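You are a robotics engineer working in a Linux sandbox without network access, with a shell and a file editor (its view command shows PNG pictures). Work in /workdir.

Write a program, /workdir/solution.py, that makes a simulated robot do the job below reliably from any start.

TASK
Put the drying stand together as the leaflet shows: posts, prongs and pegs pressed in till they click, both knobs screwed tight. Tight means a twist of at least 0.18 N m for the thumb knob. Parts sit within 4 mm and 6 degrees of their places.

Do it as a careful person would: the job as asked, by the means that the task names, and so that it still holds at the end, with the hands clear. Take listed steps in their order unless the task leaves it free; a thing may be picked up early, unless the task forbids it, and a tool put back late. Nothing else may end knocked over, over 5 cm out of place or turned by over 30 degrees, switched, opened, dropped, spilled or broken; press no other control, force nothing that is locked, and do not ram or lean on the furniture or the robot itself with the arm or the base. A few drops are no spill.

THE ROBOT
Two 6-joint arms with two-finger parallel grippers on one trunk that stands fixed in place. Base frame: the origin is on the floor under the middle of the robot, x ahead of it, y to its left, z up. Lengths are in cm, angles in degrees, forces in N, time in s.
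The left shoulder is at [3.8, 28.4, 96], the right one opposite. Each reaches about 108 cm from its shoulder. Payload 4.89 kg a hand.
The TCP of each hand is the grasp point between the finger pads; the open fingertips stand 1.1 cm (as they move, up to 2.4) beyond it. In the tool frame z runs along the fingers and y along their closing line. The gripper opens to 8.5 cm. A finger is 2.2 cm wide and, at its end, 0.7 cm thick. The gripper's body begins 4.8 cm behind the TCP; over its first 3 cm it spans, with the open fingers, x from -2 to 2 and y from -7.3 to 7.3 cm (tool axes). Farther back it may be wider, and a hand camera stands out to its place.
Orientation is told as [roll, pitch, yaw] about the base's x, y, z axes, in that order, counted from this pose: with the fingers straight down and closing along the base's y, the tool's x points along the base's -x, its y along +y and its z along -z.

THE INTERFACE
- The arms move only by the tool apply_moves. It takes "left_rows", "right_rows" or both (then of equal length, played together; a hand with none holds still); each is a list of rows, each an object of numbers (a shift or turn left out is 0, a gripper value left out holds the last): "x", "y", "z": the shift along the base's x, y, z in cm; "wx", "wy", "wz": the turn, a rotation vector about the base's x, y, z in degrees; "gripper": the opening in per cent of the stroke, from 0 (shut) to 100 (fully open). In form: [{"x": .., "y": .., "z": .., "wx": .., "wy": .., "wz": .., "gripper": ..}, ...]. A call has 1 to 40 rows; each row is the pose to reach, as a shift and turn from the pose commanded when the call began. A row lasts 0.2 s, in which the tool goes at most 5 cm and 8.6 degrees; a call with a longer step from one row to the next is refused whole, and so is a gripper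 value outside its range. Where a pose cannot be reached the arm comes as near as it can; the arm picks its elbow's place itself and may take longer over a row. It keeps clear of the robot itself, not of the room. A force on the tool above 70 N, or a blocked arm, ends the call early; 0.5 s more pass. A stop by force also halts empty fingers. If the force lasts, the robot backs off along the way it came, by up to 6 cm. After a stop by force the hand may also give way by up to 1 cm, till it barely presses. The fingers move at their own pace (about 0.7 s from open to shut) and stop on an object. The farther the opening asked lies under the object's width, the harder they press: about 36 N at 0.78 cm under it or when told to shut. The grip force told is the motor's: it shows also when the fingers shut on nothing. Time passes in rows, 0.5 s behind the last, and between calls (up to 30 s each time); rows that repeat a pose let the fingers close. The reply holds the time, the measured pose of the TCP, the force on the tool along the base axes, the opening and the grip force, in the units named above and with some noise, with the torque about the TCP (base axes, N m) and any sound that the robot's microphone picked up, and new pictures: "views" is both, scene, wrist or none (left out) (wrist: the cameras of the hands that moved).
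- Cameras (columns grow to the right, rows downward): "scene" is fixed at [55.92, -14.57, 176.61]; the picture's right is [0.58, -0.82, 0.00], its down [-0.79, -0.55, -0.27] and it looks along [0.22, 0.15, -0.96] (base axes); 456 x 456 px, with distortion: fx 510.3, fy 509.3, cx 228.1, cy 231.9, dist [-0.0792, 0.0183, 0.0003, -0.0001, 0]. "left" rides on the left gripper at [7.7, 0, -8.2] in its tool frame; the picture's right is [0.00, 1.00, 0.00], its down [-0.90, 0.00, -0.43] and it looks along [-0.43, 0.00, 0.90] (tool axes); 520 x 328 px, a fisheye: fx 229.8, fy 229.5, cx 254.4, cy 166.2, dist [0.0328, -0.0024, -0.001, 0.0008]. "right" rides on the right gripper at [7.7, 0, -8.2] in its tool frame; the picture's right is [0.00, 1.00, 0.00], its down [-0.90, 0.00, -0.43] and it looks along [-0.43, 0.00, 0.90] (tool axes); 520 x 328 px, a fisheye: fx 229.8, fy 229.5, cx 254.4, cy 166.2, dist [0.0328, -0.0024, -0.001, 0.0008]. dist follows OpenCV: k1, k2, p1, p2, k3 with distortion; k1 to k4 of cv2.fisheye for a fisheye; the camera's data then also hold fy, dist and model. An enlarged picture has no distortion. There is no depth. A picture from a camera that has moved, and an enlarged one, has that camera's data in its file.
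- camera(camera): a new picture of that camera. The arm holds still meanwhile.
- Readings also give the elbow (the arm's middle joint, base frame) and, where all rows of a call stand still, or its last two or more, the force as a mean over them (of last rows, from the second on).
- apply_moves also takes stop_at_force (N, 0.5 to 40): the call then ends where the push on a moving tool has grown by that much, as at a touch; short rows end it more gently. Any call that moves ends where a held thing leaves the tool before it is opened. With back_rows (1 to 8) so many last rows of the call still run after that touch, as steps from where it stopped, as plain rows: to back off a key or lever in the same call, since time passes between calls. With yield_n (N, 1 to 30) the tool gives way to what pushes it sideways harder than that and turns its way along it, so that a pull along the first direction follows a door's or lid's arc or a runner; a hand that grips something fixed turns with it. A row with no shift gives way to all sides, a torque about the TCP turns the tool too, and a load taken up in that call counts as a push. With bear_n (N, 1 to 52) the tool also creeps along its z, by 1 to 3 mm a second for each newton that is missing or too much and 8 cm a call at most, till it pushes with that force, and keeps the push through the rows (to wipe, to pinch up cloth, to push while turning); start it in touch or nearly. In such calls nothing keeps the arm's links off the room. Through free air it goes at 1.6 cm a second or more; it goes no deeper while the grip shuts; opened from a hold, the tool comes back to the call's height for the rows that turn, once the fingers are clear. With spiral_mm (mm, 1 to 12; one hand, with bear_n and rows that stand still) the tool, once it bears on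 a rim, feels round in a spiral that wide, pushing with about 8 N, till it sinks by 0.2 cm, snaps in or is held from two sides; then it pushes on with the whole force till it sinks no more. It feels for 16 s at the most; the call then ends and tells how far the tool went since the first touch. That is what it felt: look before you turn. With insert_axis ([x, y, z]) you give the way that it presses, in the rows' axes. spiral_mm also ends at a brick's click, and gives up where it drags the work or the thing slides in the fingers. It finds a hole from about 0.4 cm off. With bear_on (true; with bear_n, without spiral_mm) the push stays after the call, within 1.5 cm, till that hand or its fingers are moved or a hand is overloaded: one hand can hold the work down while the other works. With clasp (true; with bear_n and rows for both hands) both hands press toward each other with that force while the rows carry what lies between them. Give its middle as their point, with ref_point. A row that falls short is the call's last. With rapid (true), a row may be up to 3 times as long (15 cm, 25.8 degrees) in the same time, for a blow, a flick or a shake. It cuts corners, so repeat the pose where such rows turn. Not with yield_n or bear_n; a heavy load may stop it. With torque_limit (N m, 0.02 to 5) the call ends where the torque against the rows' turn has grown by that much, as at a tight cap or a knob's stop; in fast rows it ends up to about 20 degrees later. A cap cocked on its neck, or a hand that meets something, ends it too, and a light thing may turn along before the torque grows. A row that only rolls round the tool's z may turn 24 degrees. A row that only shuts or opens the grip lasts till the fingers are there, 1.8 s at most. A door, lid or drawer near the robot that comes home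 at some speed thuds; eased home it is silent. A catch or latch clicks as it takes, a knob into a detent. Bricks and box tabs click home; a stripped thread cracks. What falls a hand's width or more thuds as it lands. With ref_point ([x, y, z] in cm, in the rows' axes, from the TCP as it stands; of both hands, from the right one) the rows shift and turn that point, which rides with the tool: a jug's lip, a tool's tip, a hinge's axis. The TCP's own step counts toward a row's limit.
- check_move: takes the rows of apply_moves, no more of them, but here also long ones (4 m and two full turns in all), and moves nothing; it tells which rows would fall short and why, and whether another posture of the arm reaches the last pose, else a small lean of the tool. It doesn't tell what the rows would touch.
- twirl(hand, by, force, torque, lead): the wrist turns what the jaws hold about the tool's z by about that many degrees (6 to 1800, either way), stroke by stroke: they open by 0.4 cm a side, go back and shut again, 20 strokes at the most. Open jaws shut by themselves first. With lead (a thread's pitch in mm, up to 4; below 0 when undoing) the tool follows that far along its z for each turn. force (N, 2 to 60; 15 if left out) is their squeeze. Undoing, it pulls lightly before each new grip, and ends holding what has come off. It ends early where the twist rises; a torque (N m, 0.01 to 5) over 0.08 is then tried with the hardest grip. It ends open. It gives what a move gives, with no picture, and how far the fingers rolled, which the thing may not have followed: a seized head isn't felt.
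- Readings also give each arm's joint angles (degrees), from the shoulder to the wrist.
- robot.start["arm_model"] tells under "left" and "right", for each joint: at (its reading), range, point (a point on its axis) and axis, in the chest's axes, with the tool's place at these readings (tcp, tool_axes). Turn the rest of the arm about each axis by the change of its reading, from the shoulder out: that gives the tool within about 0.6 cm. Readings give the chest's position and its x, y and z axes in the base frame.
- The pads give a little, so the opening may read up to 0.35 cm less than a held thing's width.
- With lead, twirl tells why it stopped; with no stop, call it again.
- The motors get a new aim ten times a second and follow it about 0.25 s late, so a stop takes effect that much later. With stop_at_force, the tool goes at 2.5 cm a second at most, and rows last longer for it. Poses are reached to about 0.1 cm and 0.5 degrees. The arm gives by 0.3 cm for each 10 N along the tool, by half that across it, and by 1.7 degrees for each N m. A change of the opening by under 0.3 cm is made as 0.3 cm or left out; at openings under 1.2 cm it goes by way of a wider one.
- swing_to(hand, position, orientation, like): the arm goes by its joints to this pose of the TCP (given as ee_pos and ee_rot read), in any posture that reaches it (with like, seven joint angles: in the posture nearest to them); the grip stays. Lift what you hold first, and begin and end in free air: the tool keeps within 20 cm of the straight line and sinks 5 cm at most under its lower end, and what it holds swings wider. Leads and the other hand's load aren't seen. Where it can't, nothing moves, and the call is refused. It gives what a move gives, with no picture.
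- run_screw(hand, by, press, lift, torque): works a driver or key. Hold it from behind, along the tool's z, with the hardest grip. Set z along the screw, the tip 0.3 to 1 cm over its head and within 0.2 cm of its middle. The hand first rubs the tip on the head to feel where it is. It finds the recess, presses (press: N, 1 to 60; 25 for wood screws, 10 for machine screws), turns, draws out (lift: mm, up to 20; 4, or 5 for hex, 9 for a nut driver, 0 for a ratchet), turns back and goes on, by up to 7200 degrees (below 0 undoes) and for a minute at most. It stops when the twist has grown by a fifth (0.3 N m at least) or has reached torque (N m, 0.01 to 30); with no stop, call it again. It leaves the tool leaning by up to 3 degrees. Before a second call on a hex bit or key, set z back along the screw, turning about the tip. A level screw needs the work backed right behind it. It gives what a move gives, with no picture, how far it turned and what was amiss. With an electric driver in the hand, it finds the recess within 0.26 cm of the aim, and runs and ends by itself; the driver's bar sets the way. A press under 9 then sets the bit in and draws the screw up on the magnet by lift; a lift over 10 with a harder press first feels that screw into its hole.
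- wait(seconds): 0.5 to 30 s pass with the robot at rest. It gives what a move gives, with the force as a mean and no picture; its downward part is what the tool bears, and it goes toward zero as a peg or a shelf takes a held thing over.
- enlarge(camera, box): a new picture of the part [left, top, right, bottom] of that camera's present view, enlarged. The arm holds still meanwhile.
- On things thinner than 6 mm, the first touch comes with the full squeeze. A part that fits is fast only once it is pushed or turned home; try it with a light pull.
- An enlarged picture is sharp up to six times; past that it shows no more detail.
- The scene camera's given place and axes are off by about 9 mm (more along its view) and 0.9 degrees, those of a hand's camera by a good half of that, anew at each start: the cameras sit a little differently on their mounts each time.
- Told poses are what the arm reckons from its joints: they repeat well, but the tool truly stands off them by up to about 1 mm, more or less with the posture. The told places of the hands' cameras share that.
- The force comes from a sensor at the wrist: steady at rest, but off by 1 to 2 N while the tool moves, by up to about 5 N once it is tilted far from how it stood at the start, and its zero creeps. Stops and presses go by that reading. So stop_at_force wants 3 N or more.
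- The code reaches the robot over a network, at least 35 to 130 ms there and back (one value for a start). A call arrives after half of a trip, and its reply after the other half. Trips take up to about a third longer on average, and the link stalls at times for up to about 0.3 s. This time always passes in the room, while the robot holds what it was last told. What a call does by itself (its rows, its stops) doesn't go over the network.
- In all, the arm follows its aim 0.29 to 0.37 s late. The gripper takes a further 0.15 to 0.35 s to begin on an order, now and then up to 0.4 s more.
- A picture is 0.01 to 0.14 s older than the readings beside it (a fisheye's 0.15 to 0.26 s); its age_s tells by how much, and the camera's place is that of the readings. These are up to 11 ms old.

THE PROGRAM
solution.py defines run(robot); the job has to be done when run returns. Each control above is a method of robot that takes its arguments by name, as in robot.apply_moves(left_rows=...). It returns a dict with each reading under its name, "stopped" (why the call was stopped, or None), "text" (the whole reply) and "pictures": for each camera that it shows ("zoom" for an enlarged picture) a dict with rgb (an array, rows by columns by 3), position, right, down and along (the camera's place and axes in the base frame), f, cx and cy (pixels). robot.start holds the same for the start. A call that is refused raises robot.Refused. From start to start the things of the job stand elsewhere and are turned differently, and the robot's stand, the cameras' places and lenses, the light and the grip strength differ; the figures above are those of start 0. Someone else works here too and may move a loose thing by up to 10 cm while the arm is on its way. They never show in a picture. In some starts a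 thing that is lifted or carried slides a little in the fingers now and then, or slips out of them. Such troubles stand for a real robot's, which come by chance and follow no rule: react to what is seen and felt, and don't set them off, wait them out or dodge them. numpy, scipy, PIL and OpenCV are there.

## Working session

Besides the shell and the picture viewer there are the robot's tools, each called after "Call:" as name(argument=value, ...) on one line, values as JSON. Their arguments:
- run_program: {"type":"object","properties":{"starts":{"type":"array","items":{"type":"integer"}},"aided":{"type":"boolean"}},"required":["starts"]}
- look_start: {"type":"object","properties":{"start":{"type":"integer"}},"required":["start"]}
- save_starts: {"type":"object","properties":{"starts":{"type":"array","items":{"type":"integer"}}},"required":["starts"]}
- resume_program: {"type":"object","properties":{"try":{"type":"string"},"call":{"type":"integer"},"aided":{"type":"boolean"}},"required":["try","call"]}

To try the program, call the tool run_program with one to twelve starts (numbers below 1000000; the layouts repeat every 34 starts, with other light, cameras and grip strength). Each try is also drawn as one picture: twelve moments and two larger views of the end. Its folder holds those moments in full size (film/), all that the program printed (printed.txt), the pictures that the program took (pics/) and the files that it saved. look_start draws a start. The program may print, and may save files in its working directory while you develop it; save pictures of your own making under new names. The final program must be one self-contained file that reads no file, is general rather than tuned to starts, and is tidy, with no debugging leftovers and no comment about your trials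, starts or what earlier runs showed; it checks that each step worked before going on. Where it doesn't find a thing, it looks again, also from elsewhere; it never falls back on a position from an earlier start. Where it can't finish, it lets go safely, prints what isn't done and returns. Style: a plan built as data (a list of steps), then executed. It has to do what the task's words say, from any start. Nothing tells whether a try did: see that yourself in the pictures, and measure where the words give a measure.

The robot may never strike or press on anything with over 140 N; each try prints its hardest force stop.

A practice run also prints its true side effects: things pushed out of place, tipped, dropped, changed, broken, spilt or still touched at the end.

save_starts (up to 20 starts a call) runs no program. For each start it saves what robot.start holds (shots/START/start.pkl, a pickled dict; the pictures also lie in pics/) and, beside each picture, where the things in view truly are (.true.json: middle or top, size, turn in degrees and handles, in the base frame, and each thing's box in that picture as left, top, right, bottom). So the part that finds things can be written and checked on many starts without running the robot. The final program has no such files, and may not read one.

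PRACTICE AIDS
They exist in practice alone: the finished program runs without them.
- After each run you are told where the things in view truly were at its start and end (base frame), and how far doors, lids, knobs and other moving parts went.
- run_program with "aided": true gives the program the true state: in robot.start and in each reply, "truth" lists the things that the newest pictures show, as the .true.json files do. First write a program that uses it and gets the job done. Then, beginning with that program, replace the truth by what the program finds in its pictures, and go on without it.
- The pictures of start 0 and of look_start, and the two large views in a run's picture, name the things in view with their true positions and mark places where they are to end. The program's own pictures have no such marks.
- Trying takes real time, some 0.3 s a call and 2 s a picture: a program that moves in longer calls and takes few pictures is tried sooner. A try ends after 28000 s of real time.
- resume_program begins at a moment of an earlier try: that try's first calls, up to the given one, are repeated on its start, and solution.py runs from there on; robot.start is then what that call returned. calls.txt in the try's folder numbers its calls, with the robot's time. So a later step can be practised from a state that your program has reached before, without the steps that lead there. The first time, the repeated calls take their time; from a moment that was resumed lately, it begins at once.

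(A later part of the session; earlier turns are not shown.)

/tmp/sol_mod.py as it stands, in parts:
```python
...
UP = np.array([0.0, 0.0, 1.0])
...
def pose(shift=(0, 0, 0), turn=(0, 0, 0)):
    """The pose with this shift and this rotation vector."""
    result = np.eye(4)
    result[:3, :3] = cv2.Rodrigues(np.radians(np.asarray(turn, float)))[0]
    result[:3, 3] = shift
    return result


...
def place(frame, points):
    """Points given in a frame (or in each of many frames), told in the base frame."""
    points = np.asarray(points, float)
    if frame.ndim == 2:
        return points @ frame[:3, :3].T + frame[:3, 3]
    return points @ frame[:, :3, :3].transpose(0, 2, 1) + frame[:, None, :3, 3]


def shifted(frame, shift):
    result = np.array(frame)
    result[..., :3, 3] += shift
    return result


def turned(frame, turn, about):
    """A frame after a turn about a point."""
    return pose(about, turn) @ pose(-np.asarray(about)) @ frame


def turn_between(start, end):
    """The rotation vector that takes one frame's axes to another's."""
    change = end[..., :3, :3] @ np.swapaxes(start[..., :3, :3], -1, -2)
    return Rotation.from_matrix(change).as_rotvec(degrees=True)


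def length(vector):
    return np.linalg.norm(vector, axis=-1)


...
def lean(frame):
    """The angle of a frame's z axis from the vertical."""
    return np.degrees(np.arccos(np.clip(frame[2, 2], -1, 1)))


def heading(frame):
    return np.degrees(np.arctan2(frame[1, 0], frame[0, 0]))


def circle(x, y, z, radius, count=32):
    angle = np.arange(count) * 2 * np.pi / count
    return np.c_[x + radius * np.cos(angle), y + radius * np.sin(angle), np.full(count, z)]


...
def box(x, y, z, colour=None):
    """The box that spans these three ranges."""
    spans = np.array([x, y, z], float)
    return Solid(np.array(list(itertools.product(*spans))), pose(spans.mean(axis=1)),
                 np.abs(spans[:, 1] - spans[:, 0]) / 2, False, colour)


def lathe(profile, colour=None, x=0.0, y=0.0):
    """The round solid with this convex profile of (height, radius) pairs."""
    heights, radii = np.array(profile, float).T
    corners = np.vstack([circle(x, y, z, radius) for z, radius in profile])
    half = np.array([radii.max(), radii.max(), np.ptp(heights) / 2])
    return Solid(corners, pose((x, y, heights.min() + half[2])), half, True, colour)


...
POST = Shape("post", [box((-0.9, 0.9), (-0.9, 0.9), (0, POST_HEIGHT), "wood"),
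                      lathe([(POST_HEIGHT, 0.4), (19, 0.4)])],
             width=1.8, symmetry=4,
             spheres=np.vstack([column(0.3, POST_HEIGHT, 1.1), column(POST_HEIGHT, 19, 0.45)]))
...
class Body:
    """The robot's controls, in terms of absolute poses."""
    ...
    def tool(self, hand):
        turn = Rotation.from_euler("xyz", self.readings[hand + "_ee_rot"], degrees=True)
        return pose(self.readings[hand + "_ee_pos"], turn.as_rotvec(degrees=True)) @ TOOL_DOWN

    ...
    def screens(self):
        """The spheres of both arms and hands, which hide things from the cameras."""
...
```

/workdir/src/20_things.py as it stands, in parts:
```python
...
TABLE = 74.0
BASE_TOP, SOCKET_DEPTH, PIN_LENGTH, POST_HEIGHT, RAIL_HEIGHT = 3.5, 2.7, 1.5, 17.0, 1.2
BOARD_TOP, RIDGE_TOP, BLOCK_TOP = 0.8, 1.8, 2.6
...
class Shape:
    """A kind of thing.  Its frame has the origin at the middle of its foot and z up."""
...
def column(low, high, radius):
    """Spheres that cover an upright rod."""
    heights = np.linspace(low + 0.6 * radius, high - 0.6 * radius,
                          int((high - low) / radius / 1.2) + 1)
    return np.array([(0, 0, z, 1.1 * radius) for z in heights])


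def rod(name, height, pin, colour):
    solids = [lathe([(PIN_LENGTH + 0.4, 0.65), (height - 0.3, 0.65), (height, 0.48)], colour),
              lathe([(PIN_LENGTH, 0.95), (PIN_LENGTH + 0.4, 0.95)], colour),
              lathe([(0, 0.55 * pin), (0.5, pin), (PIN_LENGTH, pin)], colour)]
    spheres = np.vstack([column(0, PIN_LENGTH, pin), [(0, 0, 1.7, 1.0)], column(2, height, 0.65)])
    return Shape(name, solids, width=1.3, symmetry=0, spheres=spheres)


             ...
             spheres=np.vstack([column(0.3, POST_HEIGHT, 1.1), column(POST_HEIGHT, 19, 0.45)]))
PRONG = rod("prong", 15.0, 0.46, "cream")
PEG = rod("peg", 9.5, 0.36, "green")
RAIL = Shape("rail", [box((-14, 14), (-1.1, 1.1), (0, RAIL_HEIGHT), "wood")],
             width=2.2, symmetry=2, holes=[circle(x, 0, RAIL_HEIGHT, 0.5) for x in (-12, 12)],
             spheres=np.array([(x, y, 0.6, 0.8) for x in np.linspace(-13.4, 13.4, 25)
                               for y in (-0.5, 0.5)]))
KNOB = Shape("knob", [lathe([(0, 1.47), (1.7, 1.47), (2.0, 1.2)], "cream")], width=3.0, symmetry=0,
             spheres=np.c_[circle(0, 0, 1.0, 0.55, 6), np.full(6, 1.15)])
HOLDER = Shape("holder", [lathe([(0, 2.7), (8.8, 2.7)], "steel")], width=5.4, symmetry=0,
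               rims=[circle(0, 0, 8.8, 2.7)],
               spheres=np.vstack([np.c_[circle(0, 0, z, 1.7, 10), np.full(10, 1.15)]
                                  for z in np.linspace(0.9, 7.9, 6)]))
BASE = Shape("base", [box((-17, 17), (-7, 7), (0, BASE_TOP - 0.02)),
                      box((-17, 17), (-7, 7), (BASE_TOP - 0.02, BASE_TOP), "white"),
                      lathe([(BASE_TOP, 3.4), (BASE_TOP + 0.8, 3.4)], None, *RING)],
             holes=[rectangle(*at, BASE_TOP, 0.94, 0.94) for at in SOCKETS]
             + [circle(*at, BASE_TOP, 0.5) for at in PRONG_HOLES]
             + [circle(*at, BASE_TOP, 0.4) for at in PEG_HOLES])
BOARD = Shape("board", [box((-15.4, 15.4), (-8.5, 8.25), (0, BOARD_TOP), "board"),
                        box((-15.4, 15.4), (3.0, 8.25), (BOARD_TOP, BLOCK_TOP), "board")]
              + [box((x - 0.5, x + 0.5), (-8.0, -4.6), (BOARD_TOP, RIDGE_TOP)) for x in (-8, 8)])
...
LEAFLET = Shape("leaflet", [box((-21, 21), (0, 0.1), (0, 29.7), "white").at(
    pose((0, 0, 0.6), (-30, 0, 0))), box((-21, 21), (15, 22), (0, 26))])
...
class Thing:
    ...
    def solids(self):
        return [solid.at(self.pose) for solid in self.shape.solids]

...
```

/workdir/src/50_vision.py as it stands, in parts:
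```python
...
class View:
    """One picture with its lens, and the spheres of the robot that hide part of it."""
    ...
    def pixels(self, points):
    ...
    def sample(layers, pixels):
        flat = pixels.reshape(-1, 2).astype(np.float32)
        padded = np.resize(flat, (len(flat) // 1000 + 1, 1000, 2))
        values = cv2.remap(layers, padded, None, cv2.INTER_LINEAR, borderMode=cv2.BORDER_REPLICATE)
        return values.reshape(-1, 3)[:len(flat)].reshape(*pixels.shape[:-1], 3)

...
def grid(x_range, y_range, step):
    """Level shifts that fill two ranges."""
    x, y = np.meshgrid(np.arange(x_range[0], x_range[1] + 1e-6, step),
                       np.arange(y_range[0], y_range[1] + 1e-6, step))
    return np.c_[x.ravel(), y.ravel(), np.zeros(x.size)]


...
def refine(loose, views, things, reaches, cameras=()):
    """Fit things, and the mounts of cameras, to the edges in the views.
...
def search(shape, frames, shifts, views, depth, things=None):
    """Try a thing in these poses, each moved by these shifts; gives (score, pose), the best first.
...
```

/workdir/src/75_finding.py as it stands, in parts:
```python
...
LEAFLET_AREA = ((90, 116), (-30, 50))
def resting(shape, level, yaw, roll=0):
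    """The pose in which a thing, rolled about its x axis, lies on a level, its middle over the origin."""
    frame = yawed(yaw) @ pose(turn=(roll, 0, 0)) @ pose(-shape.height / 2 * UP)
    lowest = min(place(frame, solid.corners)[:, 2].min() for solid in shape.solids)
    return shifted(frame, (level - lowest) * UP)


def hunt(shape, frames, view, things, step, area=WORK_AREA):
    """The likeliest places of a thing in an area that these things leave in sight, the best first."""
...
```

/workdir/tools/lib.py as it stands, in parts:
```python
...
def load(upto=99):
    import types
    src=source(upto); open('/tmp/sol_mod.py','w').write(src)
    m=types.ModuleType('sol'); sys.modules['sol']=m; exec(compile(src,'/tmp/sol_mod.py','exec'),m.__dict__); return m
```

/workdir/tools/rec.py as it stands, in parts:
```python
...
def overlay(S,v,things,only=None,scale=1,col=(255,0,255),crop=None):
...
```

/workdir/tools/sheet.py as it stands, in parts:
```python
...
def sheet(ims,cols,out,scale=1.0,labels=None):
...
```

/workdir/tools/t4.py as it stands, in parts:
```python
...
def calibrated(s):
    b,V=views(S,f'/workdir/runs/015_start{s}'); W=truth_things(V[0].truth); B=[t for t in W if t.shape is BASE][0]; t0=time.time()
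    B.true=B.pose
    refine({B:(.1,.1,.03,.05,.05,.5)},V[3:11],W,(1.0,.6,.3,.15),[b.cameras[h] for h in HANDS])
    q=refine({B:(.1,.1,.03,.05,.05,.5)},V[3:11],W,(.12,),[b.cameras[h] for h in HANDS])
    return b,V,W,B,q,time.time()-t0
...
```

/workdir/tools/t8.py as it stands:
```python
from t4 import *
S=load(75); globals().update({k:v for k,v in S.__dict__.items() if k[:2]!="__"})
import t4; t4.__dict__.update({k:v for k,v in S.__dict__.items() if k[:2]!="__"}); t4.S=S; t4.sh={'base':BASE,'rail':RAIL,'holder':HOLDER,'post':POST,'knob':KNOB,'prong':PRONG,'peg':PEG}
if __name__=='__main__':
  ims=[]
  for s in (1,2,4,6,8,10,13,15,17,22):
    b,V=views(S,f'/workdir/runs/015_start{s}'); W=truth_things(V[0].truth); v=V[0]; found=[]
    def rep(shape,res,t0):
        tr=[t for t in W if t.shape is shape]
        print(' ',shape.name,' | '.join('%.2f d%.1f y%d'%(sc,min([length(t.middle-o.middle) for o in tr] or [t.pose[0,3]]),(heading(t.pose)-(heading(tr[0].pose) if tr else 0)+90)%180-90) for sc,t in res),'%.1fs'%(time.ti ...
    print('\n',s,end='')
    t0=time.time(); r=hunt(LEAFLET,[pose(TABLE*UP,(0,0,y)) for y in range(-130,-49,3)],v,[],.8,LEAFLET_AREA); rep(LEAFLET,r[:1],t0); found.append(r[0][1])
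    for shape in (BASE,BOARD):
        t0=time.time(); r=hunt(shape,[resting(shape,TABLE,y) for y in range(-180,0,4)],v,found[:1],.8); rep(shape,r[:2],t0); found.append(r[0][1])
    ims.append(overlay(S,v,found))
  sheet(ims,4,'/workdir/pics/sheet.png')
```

View /workdir/pics/sheet.png

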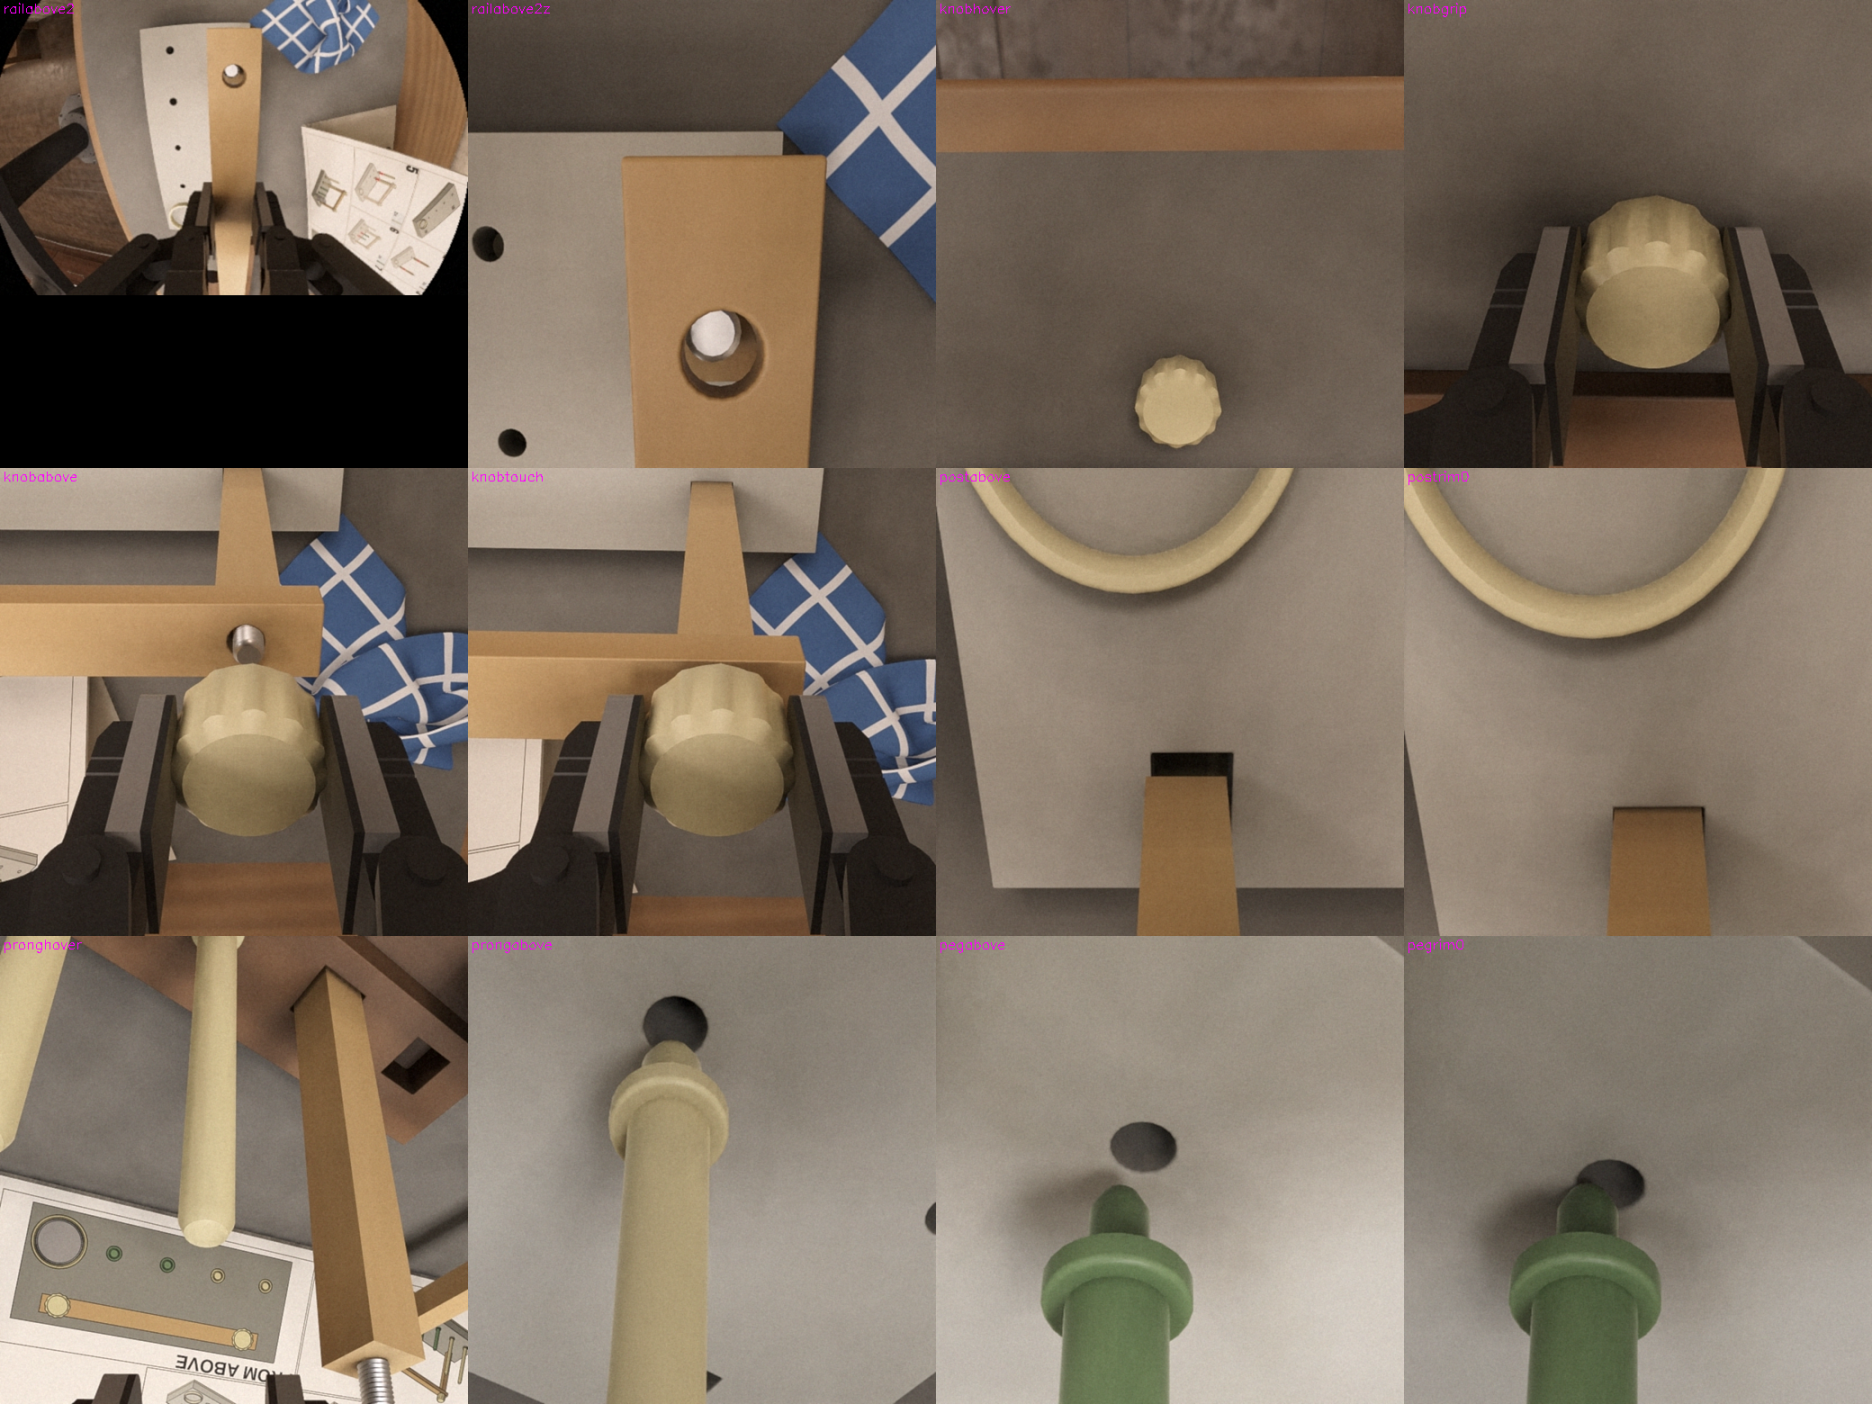

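```bash
cd /workdir; cat > tools/t10.py <<'E'
from t8 import *
A=pickle.load(open('runs/008_start0/log.pkl','rb')); B=pickle.load(open('runs/013_start0/log.pkl','rb'))
ims=[]
def view(l,h,grey):
    rb=type('R',(),{'start':l['last']}); b=Body(rb); b.cameras[h].grey=grey
    v=View(l['pic'],b.cameras[h],b.screens()); v.rgb=l['pic']['rgb']; return b,v
def rodn(name,h,pin,col,c0,c1,R,tip,tl):
    return Shape(name,[lathe([(c1,.65),(h-.3,.65),(h,.48)],col),lathe([(c0,R-.05),(c0+.07,R),(c1-.1,R),(c1,R-.1)],col),lathe([(0,tip),(tl,pin),(c0,pin)],col)],1.3,0)
for L,tag,shape,gp in ((B,'pegabove',rodn('peg',9.5,.38,'green',1.5,2.0,.95,.2,.45),(60,60)),(B,'prongabove',rodn('prong',15,.48,'cream',1.5,2.0,.95,.3,.45),(60,60)),(B,'postabove',POST,(300,230)),
                 (A,'knobgrip',Shape('knob',[lathe([(0,1.36),(.15,1.45),(1.6,1.45),(2,1.22)],'cream')],3,0),(100,100))):
    l=[x for x in L if x['tag']==tag][0]; h=l['cam']
    b,v=view(l,h,np.zeros(2)); grey=v.hues[gp[1]-20:gp[1]+20,gp[0]-20:gp[0]+20,:2].mean((0,1)); b,v=view(l,h,grey)
    T=b.tool(h); tr=[t for t in l['truth'] or [] if t['name'].endswith(shape.name) and length(np.array(t['centre'][:2])-T[:2,3])<3]
    z0=tr[0]['foot_top_z'][0] if tr else 78
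    F=pose((*T[:2,3],z0),(0,0,heading(T)+180))
    r=search(shape,[F],np.array(list(itertools.product(*[np.arange(-1.2,1.2,.1)]*2,[0]))),[v],.1); t=Thing(shape,r[0][1])
    q=refine({t:(.5,.5,.5,2,2,1)},[v],[t],(.3,.15,.08,.05)); print(tag,z0,q[t],(t.pose[:3,3]-F[:3,3]).round(2),turn_between(F,t.pose).round(1))
    im=cv2.resize(v.rgb,None,fx=3,fy=3,interpolation=cv2.INTER_CUBIC)
    for so in shape.solids[:1 if shape is POST else 3]:
        for x,y in (v.pixels(place(t.pose,so.corners))+.5)*3-.5: cv2.circle(im,(int(x),int(y)),1,(255,0,255),-1)
    x,y=(v.pixels(place(t.pose,(0,0,1.3)))*3).astype(int); x=np.clip(x-350,0,860);y=np.clip(y-350,0,860); ims.append(im[y:y+700,x:x+700])
sheet(ims,2,'/workdir/pics/sheet.png')
E
python tools/t10.py
```

```text
pegabove 78.1 0.75 [ 0.26 -0.96 -0.16] [-0. -0. -0.]
prongabove 78.0 0.8870967741935484 [-0.09 -0.86 -0.1 ] [ 0.1  1.8 -0. ]
postabove 77.8 1.0 [0.02 0.2  0.8 ] [-0.1 -0.5 -0. ]
knobgrip 74.0 0.7142857142857143 [0.14 0.2  0.55] [ 0.4 -0.1 -0. ]
```

View /workdir/pics/sheet.png

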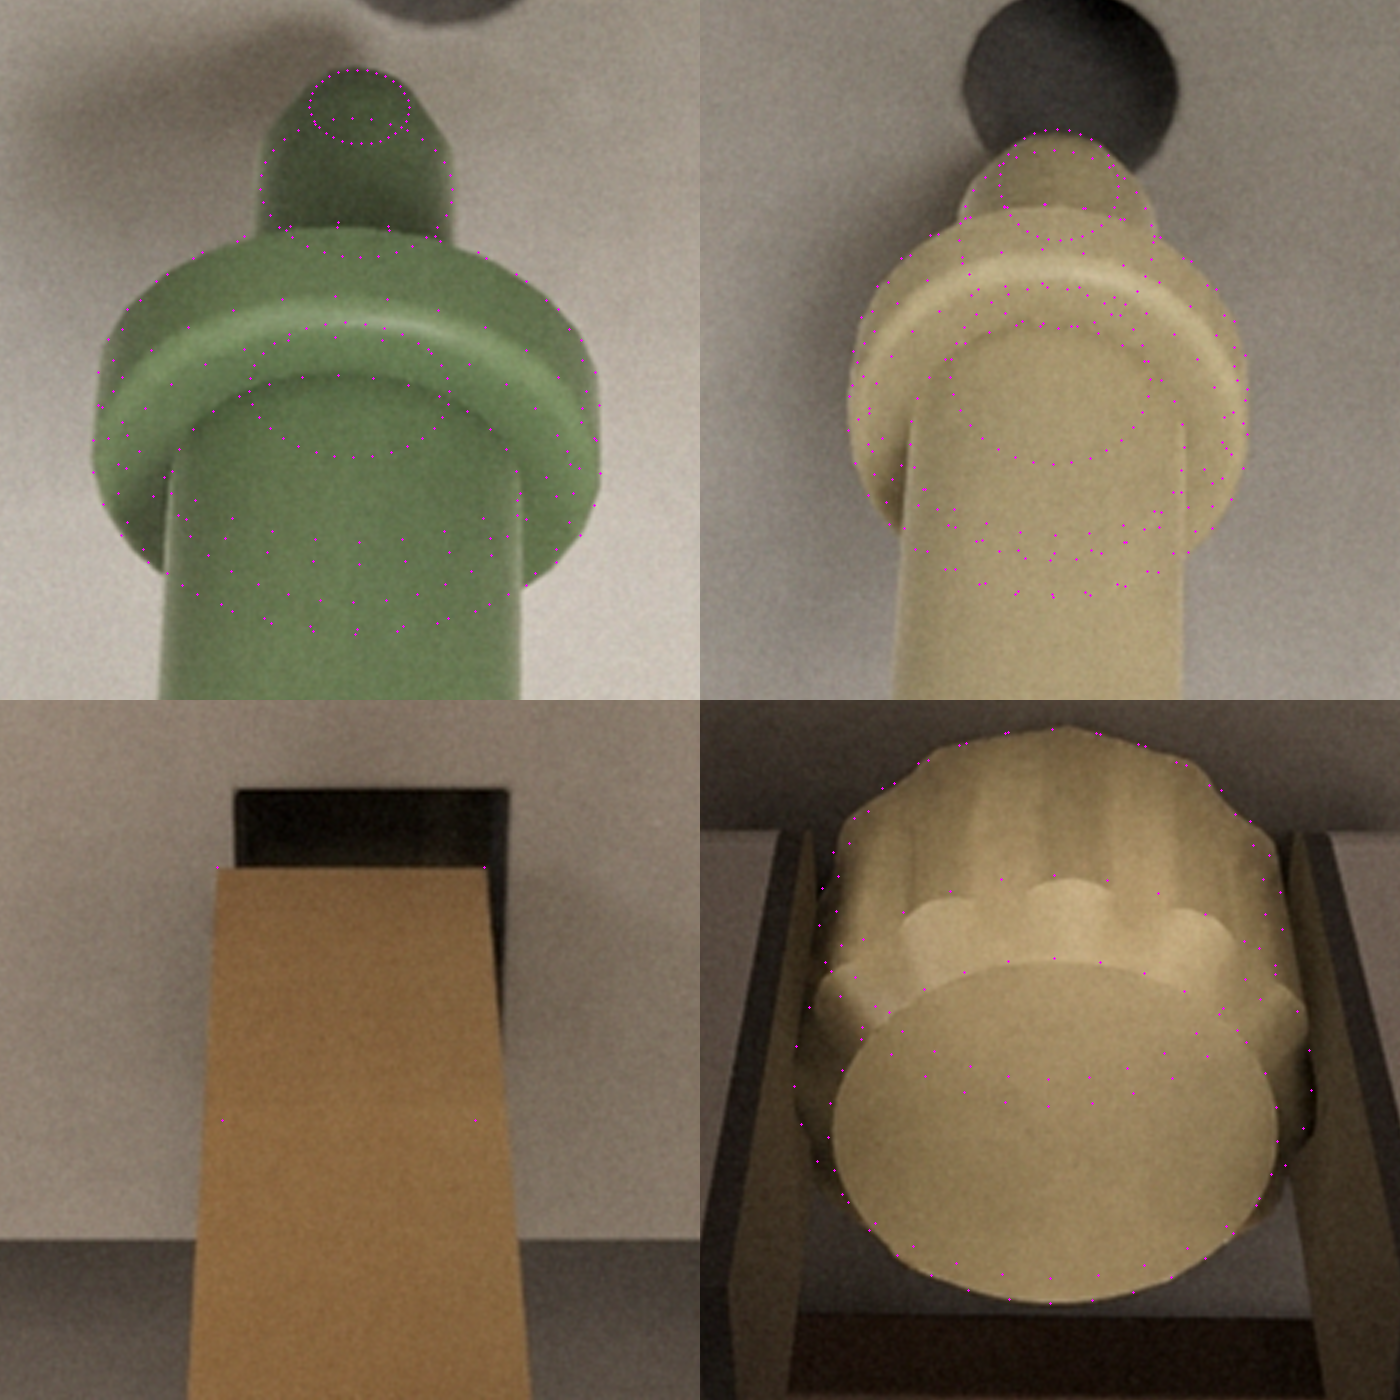

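```bash
cd /workdir; python - <<'E'
s=open('src/20_things.py').read()
a=s.index('def rod('); b=s.index('    spheres = np.vstack([column(0, PIN')
s=s[:a]+'''def rod(name, height, pin, colour):
    solids = [lathe([(2.0, 0.65), (height - 0.3, 0.65), (height, 0.48)], colour),
              lathe([(PIN_LENGTH, 0.9), (1.56, 0.95), (1.9, 0.95), (2.0, 0.85)], colour),
              lathe([(0, 0.53 * pin), (0.45, pin), (PIN_LENGTH, pin)], colour)]
'''+s[b:]
s=s.replace('15.0, 0.46','15.0, 0.48').replace('9.5, 0.36','9.5, 0.39')
s=s.replace('[(0, 1.47), (1.7, 1.47), (2.0, 1.2)]','[(0, 1.41), (1.6, 1.46), (2.0, 1.26)]')
a=s.index('RAIL = Shape'); b=s.index('KNOB = Shape')
s=s[:a]+'''RAIL = Shape("rail", [box((-14, 14), (-1.1, 1.1), (0, RAIL_HEIGHT), "wood")],
             width=2.2, symmetry=2, holes=[circle(x, 0, RAIL_HEIGHT, 0.56) for x in (-12, 12)],
             spheres=np.array([(x, y, 0.6, 0.8) for x in np.linspace(-13.4, 13.4, 25)
                               for y in (-0.5, 0.5)]))
RAIL_ON_EDGE = Shape("rail", [box((-14, 14), (-0.6, 0.6), (0, 2.2), "wood")], width=1.2, symmetry=2,
                     spheres=np.array([(x, 0, z, 0.8) for x in np.linspace(-13.4, 13.4, 25)
                                       for z in (0.6, 1.6)]))
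'''+s[b:]
open('src/20_things.py','w').write(s)
E
cat >> src/75_finding.py <<'E'


def variants(thing):
    """The ways in which a thing that has been spotted from afar may really lie."""
    shape, spot, yaw = thing.shape, thing.middle * (1, 1, 0), heading(thing.pose)
    if shape.name == "rail":
        ways = [(RAIL, 0), (RAIL, 30), (RAIL, -30), (RAIL_ON_EDGE, 0)]
        return [Thing(way, shifted(resting(way, TABLE + 0.9, yaw, roll), spot)) for way, roll in ways]
    return [Thing(shape, thing.pose)]


def settle(thing, slack):
    """Stand a thing upright, and on the surface beneath it, if it was seen nearly so."""
    if lean(thing.pose) < slack:
        foot = thing.middle - thing.shape.height / 2 * UP
        level = min(TABLE + np.array([0, BOARD_TOP, RIDGE_TOP, BASE_TOP]), key=lambda z: abs(z - foot[2]))
        if abs(level - foot[2]) < 0.3:
            foot[2] = level
        thing.pose = pose(foot, (0, 0, heading(thing.pose)))


def measure(thing, views, things):
    """The best fit of a loose part near where it was spotted, as (share of its edges that fit, part)."""
    nearby = np.vstack([grid((-1.6, 1.6), (-1.6, 1.6), 0.4) + z * UP for z in (-0.8, 0, 0.8)])
    fits = []
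    for part in variants(thing):
        frames = [turned(part.pose, turn * UP, part.middle) for turn in (-2.5, 0, 2.5)]
        part.pose = search(part.shape, frames, nearby, views, 0.4, things)[0][1]
        tilt = 2 if part.shape is HOLDER else 15
        share = refine({part: (1, 1, 1, tilt, tilt, 10)}, views, things, (1.2, 0.7, 0.4, 0.25, 0.15))[part]
        fits.append((share, part))
    return max(fits, key=lambda fit: fit[0])
E
cat > tools/t11.py <<'E'
from t8 import *
ims=[]
for s in map(int,sys.argv[1:]):
    b,V,W,B,q,dt=calibrated(s); v=V[0]
    board=W[-1]
    refine({board:(.3,.3,.001,.001,.001,1)},V[11:],W,(1,.5,.25,.15))
    fx={t:(.01,)*6 for t in W if t.shape in (BASE,BOARD,POST,PRONG,PEG)}
    q=refine(fx,V[:1],W,(2.5,1.5,.8,.4,.2),[b.cameras['scene']])
    sc,L=hunt(LEAFLET,[pose(TABLE*UP,(0,0,y)) for y in range(-130,-49,3)],v,[],.8,LEAFLET_AREA)[0]
    known=list(fx)+[L]; print(s,'leaflet %.2f'%sc,'base',['%.2f'%x[0] for x in hunt(BASE,[resting(BASE,TABLE,y) for y in range(0,360,4)],v,[L],.8)])
    for shape,frames,step,vs in ((RAIL,[resting(RAIL,TABLE+1.1,y) for y in range(0,180,3)],.6,[V[12:14]]),(HOLDER,[resting(HOLDER,TABLE+.6,0)],.25,[V[18:20]]),(KNOB,[resting(KNOB,TABLE+.4,0)],.35,[V[14:16],V[16:18]])):
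        t0=time.time(); r=hunt(shape,frames,v,known,step); tr=[t for t in W if t.shape is shape]
        print('  ',shape.name,' | '.join('%.2f d%.1f'%(sc,min(length(t.middle-o.t['centre']) for o in tr)) for sc,t in r),'%.1fs'%(time.time()-t0),end=' -> ')
        for o,ww in zip(tr,vs):
            c=min((t for _,t in r),key=lambda t:length(t.middle-o.t['centre'])); t0=time.time()
            q,p=measure(c,ww+[v],known); known.append(p)
            print('q%.2f'%q,'edge'*(p.shape is RAIL_ON_EDGE),(p.middle-o.t['centre']).round(2),'lean %.1f/%d'%(lean(p.pose),o.t['tilt']),'%.1fs'%(time.time()-t0),end=' ')
            if shape is not RAIL: ims.append(overlay(S,ww[0],known,[p],3,crop=300))
        print()
sheet(ims,6,'/workdir/pics/sheet.png')
E
python tools/t11.py 1 2 4 6 8 10 13 15 17 22
```

```text
1 leaflet 0.92 base ['0.85', '0.62', '0.57']
   rail 0.86 d0.9 | 0.67 d3.4 | 0.65 d2.8 1.8s -> q0.75  [0.1  0.13 0.02] lean 13.7/0 0.5s 
   holder 0.85 d14.2 | 0.75 d9.2 0.8s -> q0.51  [ 8.57 -0.29  0.9 ] lean 0.9/0 0.1s 
   knob 0.77 d0.5 | 0.42 d0.4 | 0.37 d19.1 0.3s -> q0.73  [0.13 0.1  0.  ] lean 12.4/0 0.1s q0.72  [-0.15  0.18  1.61] lean 9.4/0 0.1s 
2 leaflet 0.72 base ['0.84', '0.64', '0.53']
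   rail 0.47 d0.8 | 0.32 d4.0 | 0.32 d3.4 1.9s -> q0.66 edge [ 0.07  0.02 -0.36] lean 18.6/0 0.5s 
   holder 0.76 d7.5 | 0.76 d0.2 | 0.69 d28.2 0.7s -> q0.60  [-0.09 -0.08 -0.18] lean 1.6/0 0.1s 
   knob 0.54 d0.4 | 0.31 d8.4 | 0.30 d0.6 0.3s -> q0.68  [-0.18 -0.05  0.26] lean 2.4/0 0.1s q0.66  [-0.17 -0.11  0.13] lean 6.3/0 0.1s 
4 leaflet 0.91 base ['0.82', '0.58', '0.55']
   rail 0.74 d1.2 | 0.61 d3.6 | 0.58 d3.4 2.7s -> q0.78  [ 0.12 -0.01 -0.06] lean 13.3/0 0.6s 
   holder 0.84 d0.4 | 0.76 d13.1 | 0.72 d14.1 1.0s -> q0.62  [ 0.24  0.17 -0.57] lean 1.8/0 0.2s 
   knob 0.71 d0.4 | 0.71 d0.5 | 0.33 d7.9 0.4s -> q0.85  [-0.05  0.19  0.42] lean 8.6/0 0.1s q0.81  [0.07 0.17 0.2 ] lean 14.9/0 0.1s 
6 leaflet 0.91 base ['0.85', '0.57', '0.56']
   rail 0.94 d1.1 | 0.77 d2.4 | 0.72 d3.8 2.6s -> q0.93 edge [ 0.13 -0.   -0.06] lean 29.4/0 0.7s 
   holder 0.80 d0.4 | 0.66 d29.6 | 0.65 d29.6 1.0s -> q0.65  [ 0.2   0.06 -0.23] lean 1.3/0 0.2s 
   knob 0.72 d0.4 | 0.48 d0.5 | 0.40 d15.6 0.4s -> q0.82  [0.06 0.13 0.13] lean 2.5/0 0.1s q0.61  [ 0.22  0.14 -0.01] lean 13.4/0 0.1s 
8 leaflet 0.72 base ['0.92', '0.60', '0.55']
   rail 0.64 d0.8 | 0.57 d2.3 | 0.52 d3.7 2.2s -> q0.65  [ 0.06  0.15 -0.35] lean 16.1/6 0.5s 
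   holder 0.76 d15.4 | 0.73 d7.0 | 0.72 d7.2 0.8s -> q0.30  [6.61 1.09 1.42] lean 0.4/0 0.1s 
   knob 0.41 d0.9 | 0.39 d0.9 | 0.35 d7.8 0.3s -> q0.95  [-0.1   0.07 -0.48] lean 3.6/0 0.1s q0.75  [-0.07  0.03 -0.94] lean 3.3/0 0.1s 
10 leaflet 0.56 base ['0.88', '0.61', '0.57']
   rail 0.65 d0.8 | 0.57 d3.1 | 0.56 d2.7 2.8s -> q0.56 edge [-0.08 -0.22  0.63] lean 21.2/26 0.7s 
   holder 0.77 d12.7 | 0.74 d7.2 | 0.71 d0.5 1.0s -> q0.50  [ 0.49  0.02 -0.31] lean 3.2/0 0.2s 
   knob 0.28 d13.4 | 0.25 d0.7 | 0.24 d13.3 0.4s -> q0.29  [12.72 -2.32  0.94] lean 1.6/0 0.1s q0.72  [ 0.18  0.02 -0.87] lean 1.2/0 0.1s 
13 leaflet 0.48 base ['0.87', '0.62', '0.54']
   rail 0.61 d0.8 | 0.50 d2.6 | 0.48 d3.6 2.9s -> q0.85 edge [-0.01  0.08  0.13] lean 0.7/90 0.7s 
   holder 0.84 d19.5 | 0.75 d8.0 | 0.74 d0.2 1.1s -> q0.54  [ 0.06  0.06 -0.05] lean 1.9/0 0.2s 
   knob 0.24 d9.2 | 0.24 d12.3 | 0.21 d10.2 0.4s -> q0.10  [ 8.26 -2.68  0.34] lean 0.3/0 0.1s q0.00  [ 8.55 -2.95 -1.2 ] lean 0.0/0 0.1s 
15 leaflet 0.71 base ['0.85', '0.60', '0.55']
   rail 0.57 d0.7 | 0.44 d3.0 | 0.42 d3.8 2.2s -> q0.80 edge [0.08 0.06 0.42] lean 26.6/0 0.5s 
   holder 0.77 d0.3 | 0.77 d11.3 0.8s -> q0.63  [ 0.14 -0.09 -0.07] lean 1.8/0 0.1s 
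   knob 0.54 d0.4 | 0.39 d0.5 0.3s -> q0.59  [ 0.1  -0.11  0.54] lean 3.5/0 0.1s q0.89  [ 0.09 -0.12  0.5 ] lean 3.2/0 0.1s 
17 leaflet 0.43 base ['0.87', '0.66', '0.58']
   rail 0.44 d1.2 | 0.40 d6.3 | 0.39 d2.7 2.7s -> q0.74 edge [0.08 0.16 0.83] lean 17.2/0 0.6s 
   holder 0.73 d9.0 | 0.73 d10.3 | 0.71 d13.4 1.0s -> q0.26  [ 8.91 -1.01 -0.01] lean 1.0/0 0.1s 
   knob 0.56 d0.4 0.4s -> q0.69  [ 5.45 -2.13 -0.12] lean 12.8/0 0.1s q0.75  [ 0.12 -0.16  0.44] lean 3.8/31 0.1s 
22 leaflet 0.86 base ['0.89', '0.61', '0.59']
   rail 0.44 d0.7 | 0.33 d2.9 | 0.31 d37.1 2.9s -> q0.72  [ 0.07 -0.04  0.38] lean 9.6/6 0.7s 
   holder 0.72 d0.5 | 0.69 d34.0 | 0.67 d12.6 1.0s -> q0.48  [ 0.16 -0.09 -0.07] lean 0.7/0 0.2s 
   knob 0.64 d0.5 | 0.47 d0.4 | 0.34 d12.0 0.4s -> q0.90  [ 0.07 -0.06 -0.14] lean 3.7/0 0.1s q0.77  [ 0.04 -0.07  0.4 ] lean 4.3/0 0.1s 
```

View /workdir/pics/sheet.png

```text
read_image /workdir/pics/sheet.png failed: ret.returncode=1, ret.stderr=b'convert: the picture is 9360x4920 pixels; each side may be at most 4096\n'
```

```bash
cd /workdir; cat > tools/t12.py <<'E'
from t8 import *
ims=[]
def calib(s):
    b,V,W,B,q,dt=calibrated(s); board=W[-1]
    refine({board:(.3,.3,.001,.001,.001,1)},V[11:],W,(1,.5,.25,.15))
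    fx={t:(.01,)*6 for t in W if t.shape in (BASE,BOARD,POST,PRONG,PEG)}
    refine(fx,V[:1],W,(2.5,1.5,.8,.4,.2),[b.cameras['scene']]); return b,V,W
if __name__=='__main__':
  for s in (1,2,4,6,8,10,13,15,17,22):
    b,V,W=calib(s); print(s,end=' ')
    for v in (V[0],V[15]):
      for sh,p in ((KNOB,(0,0,2)),(RAIL,(0,0,1.2)),(BASE,(0,2,3.5)),(BOARD,(-3,-2.5,.8))):
        t=[t for t in W if t.shape is sh][0]; X=place(t.pose,p) if sh is not RAIL else np.array(t.t['centre'])+(0,0,.6); u=v.pixels(X+grid((-.3,.3),(-.3,.3),.15))
        print(sh.name[:2],v.sample(v.hues,u).mean(0).round(2), v.sample(v.rgb,u).mean(0).round().astype(int) if sh is KNOB else '',end=' ')
      print(end='\n  ')
    print(end='\r')
    c=V[0].pixels(W[-1].middle).astype(int); x,y=np.clip(c-100,0,256); ims.append(cv2.resize(V[0].rgb[y:y+200,x:x+200],None,fx=2,fy=2,interpolation=cv2.INTER_CUBIC))
  sheet(ims,5,'/workdir/pics/sheet.png',.9)
E
python tools/t12.py
```

```text
1 kn [0.02 0.25 0.45] [213 208 169] ra [0.22 0.36 0.05]  ba [-0.02  0.01  0.15]  bo [ 0.29  0.21 -0.91]  
  kn [0.05 0.18 0.74] [240 231 206] ra [0.19 0.24 0.47]  ba [-0.16 -0.12 -4.03]  bo [ 0.22  0.14 -0.31]  
  2 kn [0.09 0.27 0.63] [237 223 185] ra [0.26 0.33 0.19]  ba [-0.    0.    0.21]  bo [ 0.24  0.18 -0.7 ]  
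  kn [-0.02  0.1   0.7 ] [235 228 208] ra [0.16 0.25 0.42]  ba [-0.03 -0.05  0.52]  bo [ 0.26  0.21 -0.47]  
  4 kn [0.02 0.26 0.63] [224 223 200] ra [0.22 0.31 0.19]  ba [-0.02 -0.    0.15]  bo [ 0.24  0.18 -0.59]  
  kn [-0.01  0.17  1.14] [253 252 243] ra [0.19 0.28 0.75]  ba [ 0.09 -0.05 -4.02]  bo [ 0.29  0.21 -0.18]  
  6 kn [0.02 0.21 0.31] [202 195 168] ra [ 0.2   0.32 -0.09]  ba [-0.01 -0.   -0.02]  bo [ 0.27  0.2  -1.03]  
  kn [-0.01  0.14  0.8 ] [238 235 218] ra [0.21 0.31 0.4 ]  ba [-0.01  0.04 -1.36]  bo [ 0.28  0.24 -0.6 ]  
  8 kn [0.04 0.3  0.61] [228 222 184] ra [0.26 0.37 0.14]  ba [-0.    0.01  0.25]  bo [ 0.25  0.18 -0.64]  
  kn [0.03 0.23 0.58] [224 219 185] ra [0.23 0.31 0.23]  ba [-0.09 -0.21 -4.11]  bo [ 0.25  0.15 -0.25]  
  10 kn [0.08 0.25 0.43] [224 206 168] ra [ 0.24  0.32 -0.02]  ba [0.   0.   0.09]  bo [ 0.25  0.19 -0.86]  
  kn [-0.02  0.09  0.54] [226 216 194] ra [0.15 0.26 0.11]  ba [-0.18 -0.16 -4.03]  bo [ 0.2   0.17 -0.59]  
  13 kn [0.09 0.23 0.35] [219 198 160] ra [0.23 0.27 0.06]  ba [ 0.   -0.    0.05]  bo [ 0.23  0.18 -0.8 ]  
  kn [-0.01  0.2   0.49] [215 212 181] ra [0.17 0.27 0.22]  ba [-0.03 -0.11 -4.11]  bo [ 0.24  0.19 -0.52]  
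  15 kn [0.07 0.24 0.61] [231 222 186] ra [0.23 0.3  0.13]  ba [-0.02  0.01  0.05]  bo [ 0.23  0.13 -0.86]  
  kn [ 0.02 -0.04  1.2 ] [254 254 252] ra [0.25 0.42 0.58]  ba [ 0.01  0.09 -1.43]  bo [ 0.29  0.25 -0.55]  
  17 kn [0.1  0.24 0.48] [233 211 172] ra [0.25 0.31 0.07]  ba [0.02 0.   0.23]  bo [ 0.22  0.19 -0.61]  
  kn [-0.09  0.02  0.66] [228 226 210] ra [0.04 0.11 0.45]  ba [-0.07 -0.22 -4.08]  bo [ 0.26  0.21 -0.36]  
  22 kn [0.04 0.23 0.74] [236 231 205] ra [0.23 0.28 0.35]  ba [-0.01 -0.    0.39]  bo [ 0.25  0.19 -0.56]  
  kn [ 0.01 -0.01  1.19] [254 254 252] ra [0.32 0.39 0.84]  ba [ 0.03 -0.03 -4.01]  bo [0.29 0.21 0.02]  
  
```

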